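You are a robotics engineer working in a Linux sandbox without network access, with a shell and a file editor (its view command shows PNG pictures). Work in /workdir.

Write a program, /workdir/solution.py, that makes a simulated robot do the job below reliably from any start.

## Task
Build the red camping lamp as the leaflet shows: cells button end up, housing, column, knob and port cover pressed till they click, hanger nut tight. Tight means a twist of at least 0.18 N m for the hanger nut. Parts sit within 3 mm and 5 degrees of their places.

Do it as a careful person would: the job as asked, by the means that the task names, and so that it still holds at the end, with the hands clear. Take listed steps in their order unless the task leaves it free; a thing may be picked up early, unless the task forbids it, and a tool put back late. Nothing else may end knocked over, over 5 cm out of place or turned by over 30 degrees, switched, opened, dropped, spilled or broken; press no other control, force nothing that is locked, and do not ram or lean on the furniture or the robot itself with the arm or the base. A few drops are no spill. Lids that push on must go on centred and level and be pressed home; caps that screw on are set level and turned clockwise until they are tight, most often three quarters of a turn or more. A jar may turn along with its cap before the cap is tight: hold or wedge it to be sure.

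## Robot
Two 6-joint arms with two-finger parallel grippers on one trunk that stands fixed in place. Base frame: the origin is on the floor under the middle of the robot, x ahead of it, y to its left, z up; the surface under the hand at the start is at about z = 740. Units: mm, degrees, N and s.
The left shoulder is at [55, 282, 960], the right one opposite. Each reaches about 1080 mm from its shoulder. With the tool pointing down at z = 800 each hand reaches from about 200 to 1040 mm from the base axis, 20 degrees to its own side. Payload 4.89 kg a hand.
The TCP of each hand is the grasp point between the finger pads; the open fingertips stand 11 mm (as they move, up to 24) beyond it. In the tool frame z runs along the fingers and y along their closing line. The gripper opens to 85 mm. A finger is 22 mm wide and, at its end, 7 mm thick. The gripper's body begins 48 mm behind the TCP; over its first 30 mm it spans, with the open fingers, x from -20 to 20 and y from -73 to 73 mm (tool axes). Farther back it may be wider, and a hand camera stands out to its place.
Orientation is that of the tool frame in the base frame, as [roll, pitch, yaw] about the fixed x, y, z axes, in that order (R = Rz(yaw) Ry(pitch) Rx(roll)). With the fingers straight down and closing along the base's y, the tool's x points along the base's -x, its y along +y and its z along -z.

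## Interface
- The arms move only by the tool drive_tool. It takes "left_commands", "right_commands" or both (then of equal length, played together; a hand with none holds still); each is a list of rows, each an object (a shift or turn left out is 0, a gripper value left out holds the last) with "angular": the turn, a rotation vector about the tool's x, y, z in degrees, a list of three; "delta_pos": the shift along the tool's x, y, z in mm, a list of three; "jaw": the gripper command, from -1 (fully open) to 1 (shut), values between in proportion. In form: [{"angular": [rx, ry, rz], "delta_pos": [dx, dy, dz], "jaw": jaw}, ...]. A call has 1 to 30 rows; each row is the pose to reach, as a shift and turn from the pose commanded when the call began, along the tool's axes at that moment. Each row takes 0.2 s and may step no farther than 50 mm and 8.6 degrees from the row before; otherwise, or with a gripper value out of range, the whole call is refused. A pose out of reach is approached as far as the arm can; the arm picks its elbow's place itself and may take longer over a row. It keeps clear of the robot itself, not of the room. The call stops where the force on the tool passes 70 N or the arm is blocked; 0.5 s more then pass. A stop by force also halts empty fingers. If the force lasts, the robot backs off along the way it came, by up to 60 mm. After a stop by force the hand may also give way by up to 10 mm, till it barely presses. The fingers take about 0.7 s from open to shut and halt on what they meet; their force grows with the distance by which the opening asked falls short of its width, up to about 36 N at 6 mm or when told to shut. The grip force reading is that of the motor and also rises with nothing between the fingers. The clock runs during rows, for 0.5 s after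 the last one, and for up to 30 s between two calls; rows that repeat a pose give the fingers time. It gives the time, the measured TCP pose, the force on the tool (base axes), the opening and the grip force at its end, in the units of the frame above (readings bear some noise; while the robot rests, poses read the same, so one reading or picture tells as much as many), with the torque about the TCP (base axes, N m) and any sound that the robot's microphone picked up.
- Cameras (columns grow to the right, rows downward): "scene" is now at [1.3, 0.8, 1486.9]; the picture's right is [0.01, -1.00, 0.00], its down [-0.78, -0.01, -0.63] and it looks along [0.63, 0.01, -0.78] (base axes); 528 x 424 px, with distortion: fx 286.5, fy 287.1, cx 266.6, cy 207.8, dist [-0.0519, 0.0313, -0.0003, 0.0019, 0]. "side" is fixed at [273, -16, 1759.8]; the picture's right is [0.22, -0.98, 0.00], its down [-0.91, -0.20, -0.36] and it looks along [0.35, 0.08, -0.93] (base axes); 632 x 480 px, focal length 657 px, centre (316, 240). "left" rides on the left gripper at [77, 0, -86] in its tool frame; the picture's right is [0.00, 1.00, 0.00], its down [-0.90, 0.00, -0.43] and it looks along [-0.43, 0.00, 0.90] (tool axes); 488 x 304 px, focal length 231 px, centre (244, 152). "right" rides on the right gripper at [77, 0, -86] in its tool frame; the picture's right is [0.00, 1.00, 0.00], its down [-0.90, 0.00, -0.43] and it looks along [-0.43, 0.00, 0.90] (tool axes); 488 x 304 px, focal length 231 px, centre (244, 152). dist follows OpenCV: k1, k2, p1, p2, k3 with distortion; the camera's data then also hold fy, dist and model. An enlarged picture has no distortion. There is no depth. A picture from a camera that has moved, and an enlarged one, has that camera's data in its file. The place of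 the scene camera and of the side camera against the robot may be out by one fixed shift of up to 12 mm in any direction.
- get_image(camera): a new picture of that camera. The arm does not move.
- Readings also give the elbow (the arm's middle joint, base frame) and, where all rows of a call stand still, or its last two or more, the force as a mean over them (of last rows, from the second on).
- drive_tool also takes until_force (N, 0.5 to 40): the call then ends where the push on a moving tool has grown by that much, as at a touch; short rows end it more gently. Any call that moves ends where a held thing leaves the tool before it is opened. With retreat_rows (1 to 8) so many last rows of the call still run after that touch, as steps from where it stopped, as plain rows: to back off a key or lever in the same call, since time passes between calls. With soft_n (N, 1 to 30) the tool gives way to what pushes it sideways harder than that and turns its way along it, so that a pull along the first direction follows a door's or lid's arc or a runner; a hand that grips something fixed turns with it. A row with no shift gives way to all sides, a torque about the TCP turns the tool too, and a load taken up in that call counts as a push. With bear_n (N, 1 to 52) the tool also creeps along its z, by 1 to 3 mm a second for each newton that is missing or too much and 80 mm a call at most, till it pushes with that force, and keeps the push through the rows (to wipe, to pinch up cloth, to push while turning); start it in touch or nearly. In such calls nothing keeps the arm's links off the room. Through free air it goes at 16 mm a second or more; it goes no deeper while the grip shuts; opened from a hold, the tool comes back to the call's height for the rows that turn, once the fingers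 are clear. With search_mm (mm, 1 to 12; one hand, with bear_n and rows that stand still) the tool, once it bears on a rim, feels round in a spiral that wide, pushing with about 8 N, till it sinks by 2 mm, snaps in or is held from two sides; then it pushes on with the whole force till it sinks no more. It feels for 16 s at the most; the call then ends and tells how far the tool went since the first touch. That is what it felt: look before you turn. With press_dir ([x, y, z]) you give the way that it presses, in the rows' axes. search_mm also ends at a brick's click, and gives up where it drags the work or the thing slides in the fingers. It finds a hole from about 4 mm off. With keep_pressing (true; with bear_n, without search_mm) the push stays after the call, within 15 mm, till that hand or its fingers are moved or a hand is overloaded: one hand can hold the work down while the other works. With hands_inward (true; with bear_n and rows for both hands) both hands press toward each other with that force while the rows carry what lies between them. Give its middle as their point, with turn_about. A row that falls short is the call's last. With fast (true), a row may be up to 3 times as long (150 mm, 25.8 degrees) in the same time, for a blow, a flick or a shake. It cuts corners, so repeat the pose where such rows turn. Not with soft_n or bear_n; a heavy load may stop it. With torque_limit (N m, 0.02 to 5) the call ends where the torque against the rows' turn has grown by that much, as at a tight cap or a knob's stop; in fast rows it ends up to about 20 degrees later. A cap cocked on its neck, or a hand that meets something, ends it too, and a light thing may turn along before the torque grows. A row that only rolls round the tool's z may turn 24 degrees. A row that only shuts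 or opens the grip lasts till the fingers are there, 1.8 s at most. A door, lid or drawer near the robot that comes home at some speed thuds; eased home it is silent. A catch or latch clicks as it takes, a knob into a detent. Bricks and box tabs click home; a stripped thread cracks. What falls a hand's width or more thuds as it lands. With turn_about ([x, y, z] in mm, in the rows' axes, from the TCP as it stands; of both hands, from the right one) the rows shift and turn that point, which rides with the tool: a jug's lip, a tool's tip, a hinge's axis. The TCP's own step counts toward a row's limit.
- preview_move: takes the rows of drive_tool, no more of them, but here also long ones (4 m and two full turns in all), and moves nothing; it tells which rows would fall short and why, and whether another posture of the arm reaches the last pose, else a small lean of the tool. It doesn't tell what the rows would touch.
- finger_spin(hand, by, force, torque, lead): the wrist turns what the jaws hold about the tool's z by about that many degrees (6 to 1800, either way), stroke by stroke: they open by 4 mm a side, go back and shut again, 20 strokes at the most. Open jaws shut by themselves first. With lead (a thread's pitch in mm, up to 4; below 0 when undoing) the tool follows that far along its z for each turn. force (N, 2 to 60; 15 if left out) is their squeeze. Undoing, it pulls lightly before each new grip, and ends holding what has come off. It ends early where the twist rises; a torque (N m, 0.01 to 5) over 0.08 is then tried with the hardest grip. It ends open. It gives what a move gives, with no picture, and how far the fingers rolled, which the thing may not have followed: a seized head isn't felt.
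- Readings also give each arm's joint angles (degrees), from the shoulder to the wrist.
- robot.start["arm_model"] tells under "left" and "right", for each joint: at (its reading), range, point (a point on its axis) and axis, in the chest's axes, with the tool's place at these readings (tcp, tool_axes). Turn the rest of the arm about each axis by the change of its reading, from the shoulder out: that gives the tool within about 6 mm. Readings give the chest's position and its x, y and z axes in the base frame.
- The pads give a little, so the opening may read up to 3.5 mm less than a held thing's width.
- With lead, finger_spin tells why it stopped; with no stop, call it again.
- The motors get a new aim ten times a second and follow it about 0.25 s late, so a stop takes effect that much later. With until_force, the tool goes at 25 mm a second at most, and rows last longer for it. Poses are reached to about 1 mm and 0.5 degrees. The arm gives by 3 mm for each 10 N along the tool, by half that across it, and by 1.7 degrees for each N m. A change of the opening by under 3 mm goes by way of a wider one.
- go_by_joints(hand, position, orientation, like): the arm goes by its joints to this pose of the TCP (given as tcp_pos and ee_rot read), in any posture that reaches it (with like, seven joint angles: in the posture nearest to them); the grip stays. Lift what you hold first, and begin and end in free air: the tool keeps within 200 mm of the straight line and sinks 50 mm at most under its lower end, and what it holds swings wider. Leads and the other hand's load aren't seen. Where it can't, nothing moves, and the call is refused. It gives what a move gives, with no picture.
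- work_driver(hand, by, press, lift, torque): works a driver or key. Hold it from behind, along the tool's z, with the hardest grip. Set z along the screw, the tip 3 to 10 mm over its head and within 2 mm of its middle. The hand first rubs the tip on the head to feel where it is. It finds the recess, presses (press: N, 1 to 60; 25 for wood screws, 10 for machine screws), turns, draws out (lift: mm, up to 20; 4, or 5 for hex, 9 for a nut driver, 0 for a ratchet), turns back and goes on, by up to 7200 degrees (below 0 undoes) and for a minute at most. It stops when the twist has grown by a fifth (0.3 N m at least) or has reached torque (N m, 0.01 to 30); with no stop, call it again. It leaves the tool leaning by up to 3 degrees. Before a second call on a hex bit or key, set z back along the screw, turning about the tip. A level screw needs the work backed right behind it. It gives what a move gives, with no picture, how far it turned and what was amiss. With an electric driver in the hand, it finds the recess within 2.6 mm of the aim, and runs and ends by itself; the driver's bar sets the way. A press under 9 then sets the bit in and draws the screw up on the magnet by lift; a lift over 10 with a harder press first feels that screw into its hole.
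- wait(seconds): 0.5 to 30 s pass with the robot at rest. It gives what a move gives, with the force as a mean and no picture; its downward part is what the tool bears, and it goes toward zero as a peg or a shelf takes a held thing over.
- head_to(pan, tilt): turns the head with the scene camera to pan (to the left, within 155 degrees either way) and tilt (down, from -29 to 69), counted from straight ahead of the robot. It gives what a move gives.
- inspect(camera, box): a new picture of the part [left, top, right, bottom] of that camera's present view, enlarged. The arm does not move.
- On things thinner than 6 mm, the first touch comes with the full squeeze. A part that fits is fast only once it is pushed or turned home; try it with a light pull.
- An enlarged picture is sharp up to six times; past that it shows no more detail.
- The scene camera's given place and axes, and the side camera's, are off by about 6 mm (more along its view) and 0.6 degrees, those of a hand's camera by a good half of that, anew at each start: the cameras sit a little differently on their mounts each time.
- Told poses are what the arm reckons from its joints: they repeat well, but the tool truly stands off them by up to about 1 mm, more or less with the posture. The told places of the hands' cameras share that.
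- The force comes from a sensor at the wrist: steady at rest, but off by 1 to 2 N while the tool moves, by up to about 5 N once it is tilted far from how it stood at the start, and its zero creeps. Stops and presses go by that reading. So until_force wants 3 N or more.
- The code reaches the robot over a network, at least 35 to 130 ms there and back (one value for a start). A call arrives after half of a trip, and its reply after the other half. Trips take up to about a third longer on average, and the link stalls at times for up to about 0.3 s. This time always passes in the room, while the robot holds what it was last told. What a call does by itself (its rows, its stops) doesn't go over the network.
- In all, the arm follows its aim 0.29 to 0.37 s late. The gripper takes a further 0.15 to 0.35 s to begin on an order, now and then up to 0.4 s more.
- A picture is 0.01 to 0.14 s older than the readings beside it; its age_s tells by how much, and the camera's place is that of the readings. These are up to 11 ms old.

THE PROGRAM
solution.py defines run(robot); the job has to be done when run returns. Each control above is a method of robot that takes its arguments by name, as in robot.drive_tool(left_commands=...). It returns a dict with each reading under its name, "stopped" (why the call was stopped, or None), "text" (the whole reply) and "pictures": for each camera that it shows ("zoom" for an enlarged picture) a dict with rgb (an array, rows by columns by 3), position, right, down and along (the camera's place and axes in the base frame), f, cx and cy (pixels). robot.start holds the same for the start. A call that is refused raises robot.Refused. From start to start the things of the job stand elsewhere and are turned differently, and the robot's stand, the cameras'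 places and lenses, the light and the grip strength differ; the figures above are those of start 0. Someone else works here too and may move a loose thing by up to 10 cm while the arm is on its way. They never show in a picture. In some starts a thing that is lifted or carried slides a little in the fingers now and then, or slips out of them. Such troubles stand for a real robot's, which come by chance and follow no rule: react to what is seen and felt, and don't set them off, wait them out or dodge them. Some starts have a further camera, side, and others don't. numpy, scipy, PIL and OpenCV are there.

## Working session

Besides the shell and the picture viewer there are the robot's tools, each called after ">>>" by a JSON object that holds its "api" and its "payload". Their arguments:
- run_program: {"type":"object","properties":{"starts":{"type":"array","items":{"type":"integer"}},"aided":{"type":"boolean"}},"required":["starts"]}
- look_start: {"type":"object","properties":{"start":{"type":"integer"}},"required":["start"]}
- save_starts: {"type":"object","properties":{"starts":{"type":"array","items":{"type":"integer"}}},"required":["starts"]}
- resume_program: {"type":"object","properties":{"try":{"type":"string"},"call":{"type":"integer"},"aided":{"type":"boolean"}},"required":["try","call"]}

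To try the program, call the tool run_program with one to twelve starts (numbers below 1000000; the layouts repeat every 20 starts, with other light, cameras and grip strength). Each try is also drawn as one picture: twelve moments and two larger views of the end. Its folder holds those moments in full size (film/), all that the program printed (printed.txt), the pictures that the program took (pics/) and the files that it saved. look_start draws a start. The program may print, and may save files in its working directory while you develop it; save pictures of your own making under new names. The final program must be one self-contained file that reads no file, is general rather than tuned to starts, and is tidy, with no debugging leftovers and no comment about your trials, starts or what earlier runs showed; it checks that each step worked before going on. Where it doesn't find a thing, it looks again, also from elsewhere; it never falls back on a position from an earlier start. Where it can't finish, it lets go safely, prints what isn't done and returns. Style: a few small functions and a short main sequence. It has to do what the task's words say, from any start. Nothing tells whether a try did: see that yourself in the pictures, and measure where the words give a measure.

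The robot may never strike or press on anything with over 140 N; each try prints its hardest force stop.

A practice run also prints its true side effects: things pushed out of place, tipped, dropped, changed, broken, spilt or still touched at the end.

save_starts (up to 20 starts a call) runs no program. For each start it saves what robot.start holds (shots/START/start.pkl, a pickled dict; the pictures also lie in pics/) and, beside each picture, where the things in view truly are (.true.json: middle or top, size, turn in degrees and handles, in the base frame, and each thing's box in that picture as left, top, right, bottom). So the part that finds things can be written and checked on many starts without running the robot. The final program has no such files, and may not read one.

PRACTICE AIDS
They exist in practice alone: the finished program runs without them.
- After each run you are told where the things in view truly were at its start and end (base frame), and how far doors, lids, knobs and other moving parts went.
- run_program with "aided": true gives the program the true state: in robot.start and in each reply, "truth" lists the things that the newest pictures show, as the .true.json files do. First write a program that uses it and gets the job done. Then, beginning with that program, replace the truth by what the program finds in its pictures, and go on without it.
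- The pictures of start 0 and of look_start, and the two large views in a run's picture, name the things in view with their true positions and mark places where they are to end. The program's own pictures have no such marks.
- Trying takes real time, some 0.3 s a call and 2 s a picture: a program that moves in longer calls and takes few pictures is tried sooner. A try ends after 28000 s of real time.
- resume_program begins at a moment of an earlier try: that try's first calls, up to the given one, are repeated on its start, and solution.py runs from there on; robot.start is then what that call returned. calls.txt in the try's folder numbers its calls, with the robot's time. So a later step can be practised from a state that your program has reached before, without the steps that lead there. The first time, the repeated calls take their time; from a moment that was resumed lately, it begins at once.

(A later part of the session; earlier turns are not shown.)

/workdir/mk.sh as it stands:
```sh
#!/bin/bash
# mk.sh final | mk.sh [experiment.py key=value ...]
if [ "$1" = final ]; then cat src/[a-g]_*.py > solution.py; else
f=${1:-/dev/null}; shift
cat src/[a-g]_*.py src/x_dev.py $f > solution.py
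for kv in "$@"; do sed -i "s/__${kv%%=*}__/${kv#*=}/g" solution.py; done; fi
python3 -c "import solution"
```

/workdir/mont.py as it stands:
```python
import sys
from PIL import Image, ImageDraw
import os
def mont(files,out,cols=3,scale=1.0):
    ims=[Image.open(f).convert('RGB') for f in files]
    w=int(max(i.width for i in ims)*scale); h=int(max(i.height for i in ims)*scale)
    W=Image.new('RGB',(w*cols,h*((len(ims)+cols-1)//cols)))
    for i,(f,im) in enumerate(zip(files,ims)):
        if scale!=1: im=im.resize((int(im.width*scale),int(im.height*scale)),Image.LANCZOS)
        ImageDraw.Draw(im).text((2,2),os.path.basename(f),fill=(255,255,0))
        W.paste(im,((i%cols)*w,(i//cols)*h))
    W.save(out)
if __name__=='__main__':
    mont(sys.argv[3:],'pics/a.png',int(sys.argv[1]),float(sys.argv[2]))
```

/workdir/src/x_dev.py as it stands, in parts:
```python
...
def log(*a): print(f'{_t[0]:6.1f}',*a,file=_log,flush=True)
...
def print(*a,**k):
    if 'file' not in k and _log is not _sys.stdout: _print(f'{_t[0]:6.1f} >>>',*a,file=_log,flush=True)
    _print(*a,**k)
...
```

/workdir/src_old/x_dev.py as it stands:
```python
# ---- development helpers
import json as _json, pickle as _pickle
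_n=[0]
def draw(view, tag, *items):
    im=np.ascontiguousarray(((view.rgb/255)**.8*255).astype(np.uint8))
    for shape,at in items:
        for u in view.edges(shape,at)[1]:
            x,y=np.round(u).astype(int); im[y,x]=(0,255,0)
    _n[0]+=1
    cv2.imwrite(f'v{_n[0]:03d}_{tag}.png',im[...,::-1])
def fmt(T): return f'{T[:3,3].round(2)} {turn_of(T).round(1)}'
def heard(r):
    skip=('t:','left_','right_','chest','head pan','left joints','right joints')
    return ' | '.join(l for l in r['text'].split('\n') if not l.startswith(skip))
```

```bash
cd /workdir; cut -c1-250 runs/018_start41/log.txt | grep -v ">>>" | tail -30; tail -22 runs/018_start41/calls.txt; ls runs/018_start41
```

```text
 458.1       r twist {'bear_n': 6} [683.6  -6.4 944.4]  roll 165 F [-1.2 -0.3  4.3] Mz 0.04 w 27.9 
 461.2       r set_opening {} [683.6  -6.4 944.4]  roll 165 F [-0.4  0.2  0. ] Mz 0.01 w 36.8 
 465.9       r move {} [684.1  -6.7 956.6] err [ 0.5 -0.3 -2. ] roll 43 F [ 0.3  0.2 -0.1] Mz 0.01 w 36.8 
 470.6       r move {} [684.1  -6.7 956.4] err [ 0.4 -0.3 -2.2] roll -86 F [-0.2 -0.1  0.4] Mz 0.0 w 36.8 
 472.2       r move {} [684.1  -6.7 956.5] err [ 0.4 -0.3 -2.1] roll -105 F [0.  0.3 0.3] Mz -0.01 w 36.8 
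 473.7       r set_opening {} [684.   -6.9 957.5]  roll -105 F [0.1 0.7 2.6] Mz 0.0 w 6.1 
 475.4       r run {'bear_n': 30} [684.5  -6.6 957.3]  roll -105 F [-4.5 -1.9 29.3] Mz -0.02 w 6.1 
 481.7       r twist {'bear_n': 30, 'torque_limit': 0.12} [684.4  -6.2 956.2]  roll 165 F [-3.5  0.8 29.6] Mz 0.03 w 6.1 
 485.4       r set_opening {} [684.5  -6.1 956.3]  roll 165 F [-0.2  0.1  0.7] Mz 0.0 w 34.0 
 490.2       r move {} [684.   -6.8 941.5] err [ -0.1  -0.4 -15.8] roll 43 F [-0.1  0.2  0.5] Mz -0.01 w 34.0 
 492.9       r move {} [683.8  -6.9 942. ] err [ -0.1  -0.4 -15.3] roll -15 F [ 0.  -0.2  0.2] Mz 0.0 w 34.0 
 494.3       r set_opening {} [683.7  -6.7 942. ]  roll -15 F [-0.7  0.3  0.3] Mz 0.0 w 27.9 
 495.2       r set_opening {} [683.7  -6.7 942. ]  roll -15 F [-0.7  0.2  0.3] Mz 0.0 w 27.9 
264 450.8 s drive_tool
265 452.7 s drive_tool
266 453.8 s wait
267 453.9 s get_image
268 458.1 s drive_tool
269 458.2 s get_image
270 459.4 s drive_tool
271 461.2 s drive_tool
272 465.9 s drive_tool
273 470.6 s drive_tool
274 472.2 s drive_tool
275 473.7 s drive_tool
276 473.8 s inspect
277 475.4 s drive_tool
278 481.7 s drive_tool
279 481.8 s get_image
280 483.0 s drive_tool
281 485.4 s drive_tool
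282 490.2 s drive_tool
283 492.9 s drive_tool
284 494.3 s drive_tool
285 495.2 s drive_tool
calls.txt
film
film.png
log.txt
pics
printed.txt
solution.py
v001_eye.jpg
```

```bash
cd /workdir && sed -i 's/h.mount=CAMERA@pose(__M__)/h.mount=pose((1.05,1,-3.42),(0,.2,0))@CAMERA/' dev/e6.py && ./mk.sh dev/e6.py
```

```text
(no output)
```

>>> {"api": "resume_program", "payload": {"try": "017_start41", "call": 265}}

```text
start 41: the program ran to its end; ended at 656 s after 94 calls; force stops 0; side effects: none; picture: runs/019_start41/film.png
truly, at the start (base frame, mm): lamp base middle [683.0, -24.0, 758.0], turned -93.0 degrees; green cell middle [544.0, 342.0, 773.0], turned 150.0 degrees; green cell middle [711.0, 115.0, 773.0], turned -160.0 degrees; circuit board middle [802.0, 13.0, 744.0], turned -145.0 degrees; cooling ring middle [911.0, -302.0, 746.0], turned 98.0 degrees; reflector cone middle [633.0, -189.0, 749.0], turned -118.0 degrees; white diffuser middle [677.0, -446.0, 777.0], turned 151.0 degrees; red hood middle [574.0, -71.0, 746.0], turned 57.0 degrees; red housing middle [759.0, 389.0, 772.0], turned -128.0 degrees; yellow knob middle [794.0, 96.0, 748.0], turned -123.0 degrees; port cover middle [794.0, 180.0, 748.0], turned 153.0 degrees; light column middle [551.0, -159.0, 799.0], turned -87.0 degrees; hanger nut middle [722.0, -194.0, 759.0], turned 97.0 degrees; cell stand middle [655.0, 195.0, 751.0], turned -90.0 degrees; column stand middle [551.0, -159.0, 748.0], turned -87.0 degrees; leaflet middle [961.0, -28.0, 873.0], turned -91.0 degrees
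truly, at the end (base frame, mm): lamp base middle [685.0, -23.0, 758.0], turned -94.0 degrees; white diffuser middle [686.0, -5.0, 863.0], turned -167.0 degrees; red hood middle [686.0, -4.0, 907.0], turned 68.0 degrees; red housing middle [686.0, -5.0, 799.0], turned -147.0 degrees; yellow knob middle [662.0, -61.0, 774.0], turned -53.0 degrees; port cover middle [702.0, -64.0, 768.0], turned 86.0 degrees; hanger nut middle [686.0, -5.0, 932.0], turned -96.0 degrees; column stand middle [551.0, -159.0, 748.0], turned -87.0 degrees; cell stand middle [655.0, 195.0, 751.0], turned -90.0 degrees
```

```bash
cd /workdir && cut -c1-190 runs/019_start41/log.txt | grep -v -E "set_opening|spin|press \{" | tail -42
```

```text
 455.8   pressed nut gap -0.9
 460.5       r move {'bear_n': 8, 'torque_limit': 0.1} [684.5  -6.2 945.1] err [ 0.3  0.2 -0.3] roll -12 F [-1.6  0.5  8.4] Mz 0.04 w 27.9 
 465.3       r move {'bear_n': 8, 'torque_limit': 0.1} [684.1  -6.7 944.7] err [ 0.2 -0.  -0.7] roll 145 F [-1.9 -0.8  8.4] Mz 0.03 w 27.9 
 466.6       r move {'bear_n': 8, 'torque_limit': 0.1} [684.   -6.7 944.6] err [ 0.2 -0.1 -0.8] roll 161 F [-2.1 -0.5  8.2] Mz 0.02 w 27.9 
 469.7       r move {} [683.8  -6.9 959.8] err [ 0.  -0.3 -3.8] roll 161 F [-0.2  0.4  0. ] Mz -0.01 w 46.8 
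 482.5       r move {'bear_n': 30, 'torque_limit': 0.12} [684.1  -6.1 959.2] err [-0.  -0.  -0.6] roll 48 F [-4.4 -1.9 30.6] Mz 0.02 w 6.1 
 486.4       r move {'bear_n': 30, 'torque_limit': 0.12} [684.5  -5.9 958.3] err [ 0.2  0.3 -1.5] roll 165 F [-1.3  0.1 30.2] Mz 0.03 w 6.1 
 489.9       r move {} [684.6  -5.9 958.4] err [  0.1   0.1 -15.5] roll 165 F [0.1 0.1 0.7] Mz 0.0 w 46.4 
 502.1       r move {'bear_n': 30, 'torque_limit': 0.12} [684.7  -6.2 957.4] err [ 0.1 -1.  -1.1] roll 142 F [-4.6 -2.7 29.2] Mz 0.04 w 6.1 
 503.6       r move {'bear_n': 30, 'torque_limit': 0.12} [684.7  -6.  957. ] err [-0.  -0.8 -1.5] roll 165 F [-6.  -4.7 28.8] Mz 0.02 w 6.1 
 507.6       r move {} [684.   -6.  957.2] err [ -1.    0.2 -15.5] roll 165 F [-0.1  0.5  0.2] Mz 0.0 w 46.4 
 519.7       r move {'bear_n': 30, 'torque_limit': 0.12} [684.4  -6.6 957.2] err [-0.6 -0.1 -0.9] roll 141 F [-5.3 -1.6 28.9] Mz 0.02 w 6.1 
 521.3       r move {'bear_n': 30, 'torque_limit': 0.12} [684.3  -6.6 957. ] err [-0.5 -0.1 -1.1] roll 165 F [-5.   0.  30.6] Mz 0.03 w 6.1 
 524.9       r move {} [684.5  -6.6 957.2] err [  0.   -0.  -15.7] roll 165 F [ 0.2  0.6 -0.1] Mz 0.0 w 47.2 
 537.2       r move {'bear_n': 30, 'torque_limit': 0.12} [685.   -5.8 957.1] err [ 0.1 -0.  -1.2] roll 142 F [-4.6 -2.6 29. ] Mz 0.04 w 6.1 
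 538.7       r move {'bear_n': 30, 'torque_limit': 0.12} [685.   -5.7 956.9] err [ 0.1  0.1 -1.4] roll 165 F [-5.6 -3.1 31.4] Mz 0.03 w 6.1 
 542.3       r move {} [685.3  -5.9 957.4] err [  0.1   0.  -15.7] roll 165 F [-0.2  0.1 -0.1] Mz 0.0 w 46.8 
 554.2       r move {'bear_n': 30, 'torque_limit': 0.12} [685.   -5.9 956.7] err [-0.4 -0.6 -1.1] roll 141 F [-4.9 -2.6 28.8] Mz 0.04 w 6.1 
 555.8       r move {'bear_n': 30, 'torque_limit': 0.12} [684.7  -5.8 956.6] err [-0.8 -0.4 -1.2] roll 165 F [-4.5 -2.2 29.3] Mz 0.02 w 6.1 
 559.3       r move {} [685.5  -6.  955.7] err [  0.1  -0.  -15.6] roll 165 F [-0.2  0.3  0. ] Mz 0.0 w 46.8 
 571.6       r move {'bear_n': 30, 'torque_limit': 0.12} [685.5  -5.  956.3] err [-0.1 -0.2 -0.8] roll 142 F [-3.2 -2.8 30.8] Mz 0.04 w 6.1 
 573.2       r move {'bear_n': 30, 'torque_limit': 0.12} [685.6  -5.2 956.2] err [-0.1 -0.2 -0.9] roll 165 F [-2.5 -2.5 30.7] Mz 0.01 w 6.1 
 576.7       r move {} [685.8  -5.3 956. ] err [  0.1   0.  -16. ] roll 164 F [-0.1  0.4  0.4] Mz 0.0 w 46.8 
 588.9       r move {'bear_n': 30, 'torque_limit': 0.12} [685.3  -5.3 956.1] err [-0.2 -0.3 -1.1] roll 142 F [-5.1 -4.1 28.6] Mz 0.03 w 6.1 
 590.4       r move {'bear_n': 30, 'torque_limit': 0.12} [685.3  -5.3 955.9] err [-0.2 -0.2 -1.3] roll 165 F [-5.6 -3.4 30.7] Mz 0.03 w 6.1 
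 593.9       r move {} [685.1  -5.5 954.8] err [ -1.2  -0.1 -16.4] roll 165 F [-0.2  0.   0.3] Mz 0.0 w 46.4 
 605.9       r move {'bear_n': 30, 'torque_limit': 0.12} [685.3  -5.4 955.1] err [-0.3 -0.4 -1.2] roll 141 F [-4.6 -2.6 30.7] Mz 0.03 w 6.1 
 607.4       r move {'bear_n': 30, 'torque_limit': 0.12} [685.3  -5.3 955. ] err [-0.3 -0.3 -1.3] roll 165 F [-5.  -3.3 30.9] Mz 0.03 w 6.1 
 611.0       r move {} [685.7  -5.4 955. ] err [  0.1   0.  -15.6] roll 165 F [ 0.  -0.2  0.4] Mz 0.0 w 47.2 
 623.1       r move {'bear_n': 30, 'torque_limit': 0.12} [685.4  -4.8 954.9] err [-0.1 -0.  -0.7] roll 142 F [-2.7 -2.4 28.3] Mz 0.02 w 6.1 
 624.7       r move {'bear_n': 30, 'torque_limit': 0.12} [685.6  -4.9 954.8] err [-0.1 -0.1 -0.8] roll 165 F [-2.2 -2.8 30.1] Mz 0.03 w 6.1 
 628.2       r move {} [684.9  -4.9 953.8] err [ -1.    0.1 -16.1] roll 165 F [-0.3  0.  -0.2] Mz 0.01 w 46.4 
 639.8       r move {'bear_n': 30, 'torque_limit': 0.12} [686.9  -6.4 954.5] err [ 1.1 -0.8 -0.3] roll 96 F [-1.  -2.   2.6] Mz -0.14 w 6.1 stopped in row 16 (right hand): the torque grew by
 640.9       r move {'bear_n': 30} [686.2  -5.4 954.4] err [-0.7  1.  -0.1] roll 101 F [-4.3 -2.8 23.7] Mz 0.14 w 6.1 
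 642.0       r move {'bear_n': 30} [686.5  -5.3 954.4] err [0.3 0.1 0. ] roll 105 F [-6.8 -3.4 29.8] Mz 0.2 w 6.1 
 643.2       r move {'bear_n': 30} [686.3  -5.3 954.3] err [-0.2  0.  -0.1] roll 110 F [-5.4 -3.8 28.9] Mz 0.25 w 6.1 
 644.3       r move {'bear_n': 30} [686.1  -5.2 954.3] err [-0.2  0.1 -0. ] roll 115 F [-5.2 -3.2 29.5] Mz 0.31 w 6.1 
 645.5       r move {'bear_n': 30} [686.2  -5.1 954.3] err [ 0.1  0.1 -0. ] roll 120 F [-5.6 -3.3 31.3] Mz 0.36 w 6.3 
 649.2       r move {} [687.   -5.1 990.6] err [  0.7   0.  -15.1] roll 120 F [-0.2  0.2 -0.4] Mz 0.0 w 16.0 
 649.2    fit mount change [-0.51 -0.02  0.01] [-0.   0.3  1.3] share 0.94 409
 656.1       r move {} [ 398.6 -449.9 1001.4] err [-1.4  0.1  1.4] roll -28 F [0.1 0.7 0. ] Mz 0.0 w 16.0 
```

```bash
cd /workdir && ./mk.sh && python3 dev/t_fake.py 20 2>&1 | tail -5
```

```text
== 20
The lamp is built.
 266.4   plan nut right set_down w 28.1 lean 20 cost 0.8 at [ 855. -185.  759.]
calls 194 t 316 cpu 4
```

>>> {"api": "run_program", "payload": {"starts": [60,53,54,58]}}

```text
start 60: the program ran to its end; ended at 755 s after 404 calls; force stops 0; side effects: none; picture: runs/020_start60/film.png
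truly, at the start (base frame, mm): lamp base middle [639.0, 0.0, 758.0], turned -152.0 degrees; green cell middle [813.0, 394.0, 773.0], turned -39.0 degrees; green cell middle [711.0, 277.0, 773.0], turned 140.0 degrees; circuit board middle [701.0, 178.0, 744.0], turned -91.0 degrees; cooling ring middle [517.0, 62.0, 746.0], turned 0.0 degrees; reflector cone middle [797.0, -286.0, 749.0], turned -136.0 degrees; white diffuser middle [661.0, -252.0, 777.0], turned -47.0 degrees; red hood middle [704.0, -381.0, 746.0], turned 93.0 degrees; red housing middle [585.0, 418.0, 772.0], turned -70.0 degrees; yellow knob middle [661.0, 279.0, 748.0], turned 146.0 degrees; port cover middle [696.0, 125.0, 748.0], turned 131.0 degrees; light column middle [574.0, -135.0, 799.0], turned -80.0 degrees; hanger nut middle [855.0, -185.0, 759.0], turned 112.0 degrees; column stand middle [574.0, -135.0, 748.0], turned -80.0 degrees; cell stand middle [605.0, 245.0, 751.0], turned -90.0 degrees; leaflet middle [896.0, 69.0, 873.0], turned -94.0 degrees
truly, at the end (base frame, mm): lamp base middle [641.0, 3.0, 758.0], turned -153.0 degrees; green cell middle [671.0, 11.0, 779.0], turned -73.0 degrees; green cell middle [649.0, -1.0, 779.0], turned 166.0 degrees; circuit board middle [651.0, 25.0, 778.0], turned 27.0 degrees; cooling ring middle [657.0, 11.0, 832.0], turned -3.0 degrees; reflector cone middle [656.0, 11.0, 848.0], turned -137.0 degrees; white diffuser middle [657.0, 11.0, 863.0], turned -35.0 degrees; red hood middle [657.0, 12.0, 907.0], turned 120.0 degrees; red housing middle [657.0, 11.0, 799.0], turned -74.0 degrees; yellow knob middle [596.0, 3.0, 774.0], turned 127.0 degrees; port cover middle [614.0, -33.0, 768.0], turned -153.0 degrees; light column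 middle [657.0, 11.0, 870.0], turned -69.0 degrees; hanger nut middle [657.0, 11.0, 932.0], turned -138.0 degrees; cell stand middle [605.0, 245.0, 751.0], turned -90.0 degrees; column stand middle [574.0, -135.0, 748.0], turned -80.0 degrees
Mishap: the fingers missed the port cover.
The lamp is built.

start 53: the program ran to its end; ended at 765 s after 410 calls; force stops 0; side effects: none; picture: runs/020_start53/film.png
truly, at the start (base frame, mm): lamp base middle [509.0, 17.0, 758.0], turned -177.0 degrees; green cell middle [618.0, 393.0, 773.0], turned 15.0 degrees; green cell middle [612.0, 35.0, 773.0], turned -130.0 degrees; circuit board middle [606.0, 306.0, 744.0], turned 80.0 degrees; cooling ring middle [702.0, -226.0, 746.0], turned -1.0 degrees; reflector cone middle [536.0, -184.0, 749.0], turned 53.0 degrees; white diffuser middle [691.0, -157.0, 777.0], turned 169.0 degrees; red hood middle [497.0, -102.0, 746.0], turned 176.0 degrees; red housing middle [666.0, 507.0, 772.0], turned 114.0 degrees; yellow knob middle [676.0, 185.0, 748.0], turned 138.0 degrees; port cover middle [620.0, 162.0, 746.0], turned 85.0 degrees; light column middle [610.0, -100.0, 799.0], turned -76.0 degrees; hanger nut middle [411.0, -333.0, 759.0], turned -98.0 degrees; column stand middle [610.0, -100.0, 748.0], turned -76.0 degrees; cell stand middle [565.0, 193.0, 751.0], turned -104.0 degrees; leaflet middle [880.0, 8.0, 873.0], turned -91.0 degrees
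truly, at the end (base frame, mm): lamp base middle [513.0, 19.0, 758.0], turned -177.0 degrees; green cell middle [544.0, 14.0, 779.0], turned -27.0 degrees; green cell middle [519.0, 12.0, 779.0], turned -97.0 degrees; circuit board middle [531.0, 34.0, 778.0], turned 3.0 degrees; cooling ring middle [532.0, 20.0, 832.0], turned 81.0 degrees; reflector cone middle [532.0, 21.0, 848.0], turned 144.0 degrees; white diffuser middle [532.0, 21.0, 863.0], turned -172.0 degrees; red hood middle [531.0, 20.0, 907.0], turned 179.0 degrees; red housing middle [531.0, 20.0, 799.0], turned 101.0 degrees; yellow knob middle [472.0, 38.0, 774.0], turned 111.0 degrees; port cover middle [474.0, -2.0, 768.0], turned 2.0 degrees; light column middle [531.0, 20.0, 870.0], turned -73.0 degrees; hanger nut middle [531.0, 20.0, 932.0], turned 91.0 degrees; cell stand middle [565.0, 193.0, 751.0], turned -104.0 degrees
Mishap: the board slipped out.
The lamp is built.

start 54: the program ran to its end; ended at 744 s after 400 calls; force stops 0; side effects: none; picture: runs/020_start54/film.png
truly, at the start (base frame, mm): lamp base middle [716.0, 41.0, 758.0], turned -124.0 degrees; green cell middle [641.0, 291.0, 773.0], turned 36.0 degrees; green cell middle [734.0, 250.0, 773.0], turned 101.0 degrees; circuit board middle [856.0, 137.0, 744.0], turned 178.0 degrees; cooling ring middle [865.0, -81.0, 746.0], turned 100.0 degrees; reflector cone middle [545.0, -188.0, 749.0], turned -78.0 degrees; white diffuser middle [837.0, -349.0, 777.0], turned 79.0 degrees; red hood middle [723.0, -202.0, 746.0], turned 53.0 degrees; red housing middle [757.0, 415.0, 772.0], turned 70.0 degrees; yellow knob middle [611.0, 7.0, 748.0], turned -36.0 degrees; port cover middle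 [659.0, -118.0, 748.0], turned 7.0 degrees; light column middle [726.0, -85.0, 799.0], turned -76.0 degrees; hanger nut middle [607.0, -104.0, 759.0], turned -155.0 degrees; cell stand middle [630.0, 240.0, 751.0], turned -60.0 degrees; column stand middle [726.0, -85.0, 748.0], turned -76.0 degrees; leaflet middle [1010.0, 31.0, 873.0], turned -87.0 degrees
truly, at the end (base frame, mm): lamp base middle [717.0, 41.0, 758.0], turned -123.0 degrees; green cell middle [726.0, 41.0, 779.0], turned 93.0 degrees; green cell middle [740.0, 62.0, 779.0], turned 82.0 degrees; circuit board middle [716.0, 64.0, 778.0], turned 57.0 degrees; cooling ring middle [727.0, 55.0, 832.0], turned 110.0 degrees; reflector cone middle [727.0, 55.0, 848.0], turned -73.0 degrees; white diffuser middle [727.0, 55.0, 863.0], turned 125.0 degrees; red hood middle [727.0, 56.0, 907.0], turned 79.0 degrees; red housing middle [727.0, 56.0, 799.0], turned 36.0 degrees; yellow knob middle [679.0, 18.0, 774.0], turned -55.0 degrees; port cover middle [712.0, -4.0, 768.0], turned -124.0 degrees; light column middle [727.0, 56.0, 870.0], turned -65.0 degrees; hanger nut middle [727.0, 56.0, 932.0], turned 42.0 degrees; cell stand middle [630.0, 240.0, 751.0], turned -60.0 degrees
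Mishap: the board doesn't show in its seat.
The lamp is built.

start 58: the program ran to its end; ended at 837 s after 452 calls; force stops 0; side effects: none; picture: runs/020_start58/film.png
truly, at the start (base frame, mm): lamp base middle [805.0, -127.0, 758.0], turned -178.0 degrees; green cell middle [551.0, 315.0, 773.0], turned -9.0 degrees; green cell middle [853.0, 100.0, 773.0], turned -13.0 degrees; circuit board middle [782.0, 232.0, 744.0], turned -18.0 degrees; cooling ring middle [766.0, -282.0, 746.0], turned -88.0 degrees; reflector cone middle [617.0, -194.0, 749.0], turned 107.0 degrees; white diffuser middle [700.0, 3.0, 777.0], turned -60.0 degrees; red hood middle [794.0, 41.0, 746.0], turned -7.0 degrees; red housing middle [538.0, 386.0, 772.0], turned -56.0 degrees; yellow knob middle [775.0, 407.0, 748.0], turned 129.0 degrees; port cover middle [830.0, 212.0, 748.0], turned -174.0 degrees; light column middle [591.0, -27.0, 799.0], turned -129.0 degrees; hanger nut middle [528.0, -144.0, 759.0], turned -51.0 degrees; column stand middle [591.0, -27.0, 748.0], turned -129.0 degrees; cell stand middle [705.0, 245.0, 751.0], turned -90.0 degrees
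truly, at the end (base frame, mm): lamp base middle [806.0, -127.0, 758.0], turned -176.0 degrees; green cell middle [812.0, -133.0, 779.0], turned -65.0 degrees; green cell middle [837.0, -132.0, 779.0], turned -40.0 degrees; circuit board middle [823.0, -112.0, 778.0], turned 4.0 degrees; cooling ring middle [824.0, -126.0, 832.0], turned -68.0 degrees; reflector cone middle [824.0, -126.0, 848.0], turned 129.0 degrees; white diffuser middle [824.0, -125.0, 863.0], turned -86.0 degrees; red hood middle [824.0, -126.0, 907.0], turned -21.0 degrees; red housing middle [824.0, -126.0, 799.0], turned -146.0 degrees; yellow knob middle [765.0, -109.0, 774.0], turned 73.0 degrees; port cover middle [768.0, -149.0, 768.0], turned -177.0 degrees; light column middle [824.0, -126.0, 870.0], turned -140.0 degrees; hanger nut middle [824.0, -126.0, 932.0], turned 78.0 degrees; cell stand middle [705.0, 245.0, 751.0], turned -90.0 degrees
Mishap: the cone slipped out.
Mishap: the diffuser didn't go home.
The lamp is built.
```

```bash
cd /workdir; cp -r src src_v020
cat > dev/mis.sh <<'E'
#!/bin/bash
# mis.sh run [before after]: the log round each mishap
grep -B${2:-8} -A${3:-4} ">>> Mishap" runs/$1/log.txt | sed -e 's/stopped in row \([0-9]*\) ([a-z]* hand): /STOP\1 /' -e "s/the force on the tool changed by as much as was asked.*/touch/" -e 's/  */ /g' | cut -c1-230
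E
chmod +x dev/mis.sh; for r in 020_start60 020_start53 020_start54; do echo "== $r"; dev/mis.sh $r 9 5; done
```

```text
== 020_start60
 170.1 r set_opening {} [646.8 25. 812.7] roll 89 F [0.1 0. 0.7] Mz 0.01 w 39.5 
 171.7 r move {} [646.4 24.7 846.4] err [-0.4 -0.3 -6.6] roll 89 F [-0.2 -0.2 -0.5] Mz 0.0 w 39.5 
 171.7 fit mount change [ 1.13 -2.19 -0.61] [-1.8 -1. 0.1] share 0.79 269
 171.7 plan port cover left None w 12.0 lean 0 cost -0.1 at [696. 126. 748.]
 177.8 r move {} [ 401.6 -450.3 1000.5] err [ 1.6 -0.3 0.5] roll -28 F [-0.1 0.3 -0.4] Mz 0.01 w 39.5 
 182.0 recognise port cover [696.03 124.66 740.04] [ -0. -0. 131.3] off [-0.1 -0.9 0. ] 0.95 207
 188.5 l move {'until_force': 4} [696.2 124.8 773.7] err [ 0.2 0.1 -0.2] roll 35 F [-0.5 -0.4 0.9] Mz -0.01 w 20.7 
 189.9 l set_opening {} [696.2 124.8 773.7] roll 35 F [-0.1 -0.4 0.9] Mz 0.0 w 0.0 
 191.3 l set_opening {} [696.2 124.8 773.7] roll 35 F [-0.2 -0.2 0.4] Mz 0.0 w 20.7 
 191.3 >>> Mishap: the fingers missed the port cover.
 194.9 l move {} [ 470.6 401.4 1040.2] err [0.6 1.4 0.2] roll 16 F [ 0.2 -0.2 -0.1] Mz 0.0 w 85.1 
 202.3 l move {} [ 760.9 130.2 1041.6] err [0.9 0.2 1.6] roll -12 F [0. 0.1 0.3] Mz -0.02 w 85.1 
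 209.8 l move {} [401.3 448.9 997.9] err [ 1.3 -1.1 -2.1] roll 28 F [ 0.2 -0.4 0.3] Mz -0.01 w 85.1 
 224.4 survey leafl[896 68] base[638 1] stand[604 246] colum[ 575 -134] diffu[ 662 -251] housi[585 418] hood[ 703 -380] nut[ 854 -184] ring[517 62] knob[661 279] cone[ 799 -286] cover[718 41] stand[ 574 -134]
 242.2 l move {} [636. 0. 922.3] err [-2.1 -0.8 2.5] roll 20 F [-0.1 0.3 -0.2] Mz -0.01 w 85.1 
== 020_start53
 110.1 l set_opening {} [516.3 9.7 818. ] roll -32 F [ 0.1 -0.4 0.6] Mz -0.02 w 27.3 
 111.5 l move {} [516. 10.5 849.6] err [-0.3 0.8 -4. ] roll -32 F [ 0. -0.4 -0.4] Mz -0.02 w 27.3 
 111.5 fit mount change [-0.51 -0.51 1.19] [-0.1 0.3 0.1] share 0.92 217
 111.5 plan board left set_down w 55.9 lean 20 cost 0.9 at [606. 306. 746.]
 117.5 recognise board [577.96 311.03 740.86] [-60.1 71.9 -79.8] off [-0.7 0.9 -0. ] 0.9 450
 123.6 l move {'until_force': 4} [606.6 312.6 761.6] err [ 0.1 -0. -0. ] roll -68 F [ 0.3 0.1 -0.1] Mz 0.01 w 65.1 
 125.7 l set_opening {} [606.3 312.7 762.7] roll -68 F [ 0.2 -0.3 2.7] Mz -0.02 w 55.6 
 132.5 l move {} [673.8 79.5 897.5] err [-0.9 -0.7 -1.7] roll -18 F [-0.9 0.1 0.4] Mz -0.01 w 55.6 
 134.5 l move {} [685.9 38.7 798.1] err [-0.7 -0.4 15.4] roll -9 F [-1.2 -0.3 0.1] Mz -0.04 w 0.0 heard: thud | STOP7 the held thing left the tool; the commanded pose is now the measured one
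 134.5 >>> Mishap: the board slipped out.
 138.6 l move {} [ 472.7 397.4 1046. ] err [ 2.7 -2.6 6. ] roll 15 F [ 0. -0.9 0.6] Mz -0.01 w 84.8 
 146.1 l move {} [ 758.8 130.1 1038.7] err [-1.2 0.1 -1.3] roll -12 F [ 0. -0.3 0.4] Mz 0.0 w 84.8 
 153.8 l move {} [ 400.5 450.7 1001.7] err [0.5 0.7 1.7] roll 28 F [ 0.3 -0.5 0.2] Mz -0.01 w 84.8 
 168.0 survey leafl[880 7] base[509 16] stand[564 192] colum[ 610 -101] diffu[ 691 -157] housi[667 506] hood[ 497 -103] board[666 142]! nut[ 411 -334] ring[ 702 -226] knob[676 183] cone[ 538 -186] cover[619 161] stand[ 609 -100]
 186.2 l move {} [507.6 16.6 917.1] err [-1.2 0.2 -2.7] roll 16 F [ 0.1 -0.2 0.6] Mz 0.0 w 84.8 
== 020_start54
 156.5 fit check_hold change [-0.34 -0.29 1.12] [0.7 1.4 0.2] share 0.79 365
 156.5 fit check_lamp change [-0.01 0.01 0.04] [-0. -0. 0.] share 0.82 388
 160.7 lined up board gap 18.4 err [0.51 0.49] hold [-3.43 -0.13 63.18] [-127.1 127.1 0.2] lamp [715.76 40.4 740.76] [ 0. 0. -124.5]
 162.7 r move {'until_force': 4} [711.7 65.6 813.5] err [-0.1 -0.1 8. ] roll 62 F [-0.1 0.5 0.9] Mz 0.01 w 29.9 STOP7 touch
 164.7 r press {'bear_n': 10} [711.9 65.9 813.4] roll 62 F [-2.2 -1.3 9.6] Mz 0.0 w 29.9 
 164.7 pressed board gap -0.1
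 166.5 r set_opening {} [711.9 65.9 813.5] roll 62 F [-0.2 0.3 -0.6] Mz 0.02 w 38.8 
 167.8 r move {} [711.7 65.8 847. ] err [-0.2 -0.1 -5.6] roll 62 F [-0.7 0.7 -1.1] Mz -0.01 w 38.8 
 167.8 fit mount change [ 2.6 -1.07 -1.35] [-1.4 -1.8 -0.1] share 0.77 252
 167.8 >>> Mishap: the board doesn't show in its seat.
 182.5 l move {} [ 762. 130.2 1039.6] err [ 2. 0.2 -0.4] roll -12 F [-0.1 0.3 0. ] Mz 0.01 w 85.2 
 204.9 survey leafl[1011 31] base[716 42] stand[629 241] colum[726 -85] diffu[ 839 -350] housi[759 417] hood[ 724 -202] boardNone nut[ 607 -104] ring[866 -81] knob[612 7] cone[ 546 -189] cover[ 659 -118] stand[727 -85]
 223.5 l move {} [715.9 42. 921.8] err [-0.1 -0.1 2. ] roll 25 F [-0.3 0.3 -0.5] Mz 0.02 w 85.2 
 223.5 recognise base [715.89 41.49 740.28] [ 0. 0. -124.6] off [-0.2 -0.6 0.3] 0.84 539
 223.5 fit find_on_lamp change [0.63 0.15 1.34] [0.5 0.7 0. ] share 0.85 306
```

```bash
cd /workdir && dev/mis.sh 020_start58 10 12
```

```text
 376.8 lined up ring gap 99.8 err [-0.05 -0.01] hold [-0.87 -0.58 27.21] [ 0.3 176.4 -0.2] lamp [ 804.94 -126.46 739.34] [ -0. 0. -178.]
 381.6 r move {'until_force': 4} [ 824. -125.6 876.4] err [ 0.5 -0.6 -0.7] roll -5 F [ 0.1 -0.3 0.2] Mz 0.04 w 36.0 
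 381.6 pressed ring gap 23.7
 383.0 r set_opening {} [ 824. -125.6 876.5] roll -5 F [ 0.2 -0.4 0.5] Mz 0.02 w 44.8 
 385.0 fit mount change [ 0.32 -0.23 -0.65] [ 0.9 -2.4 0.3] share 0.84 122
 385.0 plan cone right None w 41.9 lean 0 cost -0.6 at [ 616. -194. 750.]
 388.0 recognise cone [ 617.73 -194.4 739.92] [ 0. 0. -0.] off [ 1.5 0. -0.1] 0.88 385
 391.9 r move {'until_force': 4} [ 617.9 -194.3 763.8] err [0.2 0.1 0.1] roll -6 F [0.2 0. 0.4] Mz 0.02 w 50.8 
 393.9 r set_opening {} [ 617.9 -194.2 764. ] roll -6 F [0.4 0.3 0.4] Mz 0.01 w 42.0 
 397.7 r move {} [ 634.4 -187.5 972.9] err [-188.7 -61.9 2.3] roll -6 F [-2.3 -0.6 1.7] Mz 0.01 w 0.0 STOP8 the held thing left the tool; the commanded pose is now the measured one
 397.7 >>> Mishap: the cone slipped out.
 400.9 r move {} [ 397.3 -450.1 997.4] err [-2.7 -0.1 -2.6] roll -28 F [0.3 0.5 0.1] Mz 0.0 w 0.0 
 434.0 survey leafl[983 73] base[ 799 -126] stand[703 248] diffu[700 3] hood[794 41] nut[ 528 -144] cone[ 616 -194] stand[592 -27]
 445.2 recognise base [ 804.84 -126.17 739.89] [ 0. 0. -178.] off [ 5.7 -0.2 -0.1] 0.73 353
 445.2 fit find_on_lamp change [-0.02 0.09 -0.43] [1. 1.3 1.1] share 0.32 -91
 445.2 plan cone right None w 41.9 lean 0 cost -0.6 at [ 616. -194. 750.]
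 451.3 recognise cone [ 616.6 -194.11 739.88] [ 0. 0. -0.] off [ 0.2 0.1 -0.1] 0.85 359
 455.1 r move {'until_force': 4} [ 617.1 -194.1 764.1] err [0.5 0. 0.4] roll 9 F [-0.4 0.1 0.2] Mz 0.0 w 51.2 
 457.4 r set_opening {} [ 617. -194. 764.2] roll 9 F [-0.1 0.1 0.3] Mz 0.01 w 42.0 
 462.3 r move {} [ 821.8 -125.9 971.3] err [-1.4 -0.5 -0.1] roll 10 F [-0.6 -0.3 -0.3] Mz 0.01 w 42.0 
 462.3 fit check_hold change [ 0.13 -0.51 -0.48] [0.3 0.2 0. ] share 0.88 436
 462.3 fit check_hold change [ 0.15 -0.49 -0.53] [ 0.4 0.3 -0. ] share 0.88 437
 462.3 fit check_lamp change [ 0.03 0.01 -0.36] [ 0. 0. -0.] share 0.78 432
--
 482.4 r move {'until_force': 4} [700.8 2. 812.1] err [-0.1 0.3 0.3] roll -7 F [-0.3 0.5 0.8] Mz 0.02 w 61.6 
 484.6 r set_opening {} [700.7 2. 812.2] roll -7 F [-0.2 0.2 0.4] Mz 0.01 w 52.0 
 489.6 fit check_hold change [-0.25 -0.19 0.01] [0. 0.3 0.1] share 0.91 297
 489.6 fit check_hold change [-0.26 -0.2 0.02] [0. 0.3 0.5] share 0.92 299
 489.6 fit check_lamp change [-0.01 0. 0.07] [ 0. 0. -0.] share 0.78 416
 493.7 lined up diffuser gap 98.9 err [0.13 0.05] hold [ 0.25 -0.53 72.54] [ -0.1 -179.8 0.1] lamp [ 804.42 -126.34 739.53] [ 0. 0. -178.1]
 498.5 r move {'until_force': 4} [ 823.5 -125.2 918.1] err [ 1.2 -0.1 0.1] roll -5 F [-0.2 0.3 0.2] Mz 0.01 w 52.0 
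 500.4 r move {'until_force': 4} [ 823.3 -124.7 903. ] err [ 1. 0.4 12.7] roll -5 F [-0.5 0. 1.7] Mz 0.01 w 52.0 STOP6 touch
 502.4 r press {'bear_n': 10} [ 823.3 -124.8 902.8] roll -5 F [-2.1 -1.5 9.5] Mz 0.01 w 52.0 
 502.4 pressed diffuser gap 4.5
 502.4 >>> Mishap: the diffuser didn't go home.
 506.8 r move {} [ 398.9 -450.4 991. ] err [-1.1 -0.4 -9. ] roll -28 F [-0.2 0.1 0.4] Mz 0.01 w 52.0 
 536.2 r move {} [ 619.6 -131.6 1039.6] err [-0.4 -1.6 -0.4] roll 15 F [-0.1 0.2 -0.2] Mz 0.02 w 52.0 
 538.5 survey leafl[983 75] base[ 799 -126] stand[703 247] diffu[701 2] hood[794 41] nut[ 528 -143] stand[592 -28]
 549.3 r move {} [ 816.9 -123.1 1021.2] err [-0.3 1.9 1.5] roll 11 F [-0.4 0. -0.1] Mz 0.01 w 52.0 
 549.3 fit check_hold change [-0.14 0.1 0.07] [0.1 0.1 0.1] share 0.92 298
 549.3 fit check_hold change [-0.15 0.1 0.08] [0.1 0.1 0.3] share 0.91 293
 549.3 fit check_lamp change [ 0.02 0.01 -0.39] [ 0. -0. -0.] share 0.8 480
 553.4 lined up diffuser gap 98.5 err [-0.56 0.11] hold [ 0.39 -0.42 72.47] [ -0.2 -179.7 0.3] lamp [ 804.79 -126.42 739.55] [ 0. 0. -178.]
 558.1 r move {'until_force': 4} [ 822.7 -125.2 918.3] err [ 0.5 -0.2 0.5] roll 10 F [-0.4 0. 0. ] Mz 0.03 w 52.0 
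 560.3 r move {'until_force': 4} [ 822.9 -125.3 898.3] err [ 0.7 -0.3 8.1] roll 10 F [-0.3 0.2 1.4] Mz 0.0 w 52.0 STOP7 touch
 562.3 r press {'bear_n': 10} [ 822.9 -125.4 898.2] roll 10 F [-1.6 -1. 9.7] Mz 0.04 w 52.0 
 562.3 pressed diffuser gap -0.0
```

```bash
cd /workdir && cat > dev/sum.py <<'E'
import sys,re,numpy as np
def nums(s): return [float(x) for x in re.findall(r'-?\d+\.?\d*(?:e[-+]?\d+)?',s)]
rows={}
for r in sys.argv[1:]:
    cur=None; d={}
    for l in open(f'runs/{r}/log.txt'):
        l=l[7:].strip()
        if l.startswith('plan'): cur=re.match(r'plan (.*?) (left|right)',l).group(1); d=rows.setdefault(cur,{})
        elif cur is None: continue
        elif l.startswith('recognise') and 'base' not in l: d.setdefault('rec',[]).append(nums(l)[-2])
        elif l.startswith('fit'):
            w=l.split()[1]; n=nums(l)
            d.setdefault(w,[]).append(n[6])
            if w=='mount': d.setdefault('m_mm',[]).append(-np.linalg.norm(n[:3])); d.setdefault('m_deg',[]).append(-np.linalg.norm(n[3:6]))
        elif l.startswith('lined'): n=nums(l); d.setdefault('err',[]).append(-np.hypot(n[1],n[2]))
        elif l.startswith('pressed'): d.setdefault('gap',[]).append(nums(l)[-1])
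        elif 'snap' in l: d.setdefault('snap',[]).append(l.split()[1][0]+(re.search(r"bear_n': (\d+)",l) or [0,''])[1])
for k,d in rows.items():
    print(f'{k:12s}',' '.join(f"{w[-5:]} {abs(min(v)):.2f}" for w,v in d.items() if w not in('gap','snap')),'| gap',min(d.get('gap',[9])),max(d.get('gap',[9])),' '.join(d.get('snap',[])))
E
python3 dev/sum.py 020_start60 020_start53 020_start54 020_start58; grep -h -E "plan.*(set_down|hand_over)" runs/020_*/log.txt | cut -c1-120; ls runs/020_start53 | sed -n 1,30p | tr '\n' ' '
```

```text
first cell   rec 0.67 _lamp 0.83 _hold 0.74 err 0.42 mount 0.85 m_mm 2.18 m_deg 0.71 | gap -0.1 0.6 
second cell  rec 0.74 _lamp 0.76 _hold 0.79 err 0.64 mount 0.87 m_mm 1.61 m_deg 0.46 | gap -0.2 0.7 
board        rec 0.85 _hold 0.72 _over 0.63 _lamp 0.82 err 0.71 mount 0.63 m_mm 3.12 m_deg 2.28 _lamp 0.24 | gap -0.1 0.2 
port cover   rec 0.74 _lamp 0.70 _hold 0.85 err 1.12 mount 0.91 m_mm 1.87 m_deg 1.02 _over 0.59 | gap 0.2 0.9 m m m m
knob         rec 0.88 _lamp 0.69 _hold 0.90 err 0.63 mount 0.93 m_mm 2.27 m_deg 0.93 | gap 0.6 1.5 m m m p10
housing      rec 0.76 _lamp 0.72 _hold 0.69 err 0.60 mount 0.78 m_mm 0.85 m_deg 0.46 | gap -0.5 -0.0 m m m m
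column       rec 0.68 _lamp 0.79 _hold 0.65 err 0.66 mount 0.73 m_mm 1.13 m_deg 0.64 | gap -1.0 0.4 m m m m
ring         rec 0.83 _hold 0.70 _lamp 0.80 err 0.49 mount 0.81 m_mm 0.76 m_deg 2.87 | gap 23.7 25.5 
cone         rec 0.85 _hold 0.88 _lamp 0.78 err 0.74 mount 0.97 m_mm 1.37 m_deg 0.50 _lamp 0.32 | gap 15.6 16.3 
diffuser     rec 0.98 _hold 0.89 _lamp 0.74 err 0.79 mount 0.98 m_mm 1.10 m_deg 0.51 | gap -0.5 4.5 
hood         rec 0.84 _hold 0.79 _lamp 0.73 err 0.65 mount 0.86 m_mm 0.93 m_deg 0.79 | gap -0.7 0.9 
nut          rec 0.77 _hold 0.76 _lamp 0.56 err 0.64 mount 0.89 m_mm 2.73 m_deg 1.19 | gap -3.6 -1.0 
 111.5   plan board left set_down w 55.9 lean 20 cost 0.9 at [606. 306. 746.]
 186.2   plan board left hand_over w 30.0 lean 0 cost 1.5 at [666. 142. 746.]
 257.4   plan port cover left hand_over w 11.8 lean 0 cost -0.4 at [621. 161. 746.]
 115.1   plan board left hand_over w 30.0 lean 0 cost 3.1 at [856. 139. 746.]
 233.6   plan port cover right hand_over w 4.4 lean 0 cost 0.3 at [ 660. -118.  748.]
  53.3   plan first cell left set_down w 18.3 lean 0 cost -0.2 at [854. 100. 772.]
 144.4   plan board left hand_over w 30.0 lean 0 cost 0.7 at [780. 231. 746.]
 272.8   plan housing left set_down w 57.9 lean 0 cost -1.2 at [538. 387. 772.]
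 114.9   plan board left hand_over w 30.0 lean 0 cost 0.1 at [699. 179. 746.]
 485.0   plan nut right set_down w 27.1 lean 20 cost 0.7 at [ 854. -184.  759.]
calls.txt film film.png log.txt pics printed.txt solution.py v001_calibrate.jpg v002_calibrate.jpg v003_rec_base.jpg v004_rec_cell.jpg v005_check_lamp.jpg v006_check_hold.jpg v007_check_hold.jpg v008_check_lamp.jpg v009_mount.jpg v010_rec_cell.jpg v011_check_lamp.jpg v012_check_hold.jpg v013_check_hold.jpg v014_check_lamp.jpg v015_mount.jpg v016_rec_board.jpg v017_rec_base.jpg v018_find_on_lamp.jpg v019_rec_board.jpg v020_check_hold.jpg v021_check_hold.jpg v022_hand_over.jpg v023_check_lamp.jpg 
```

```bash
cd /workdir && python3 mont.py 3 1.0 $(ls runs/020_start53/v*rec_board.jpg) $(ls runs/020_start53/v*hand_over.jpg) $(ls runs/020_start54/v*mount.jpg | sed -n 3p)  $(ls runs/020_start54/v*find_on_lamp.jpg)
```

```text
(no output)
```

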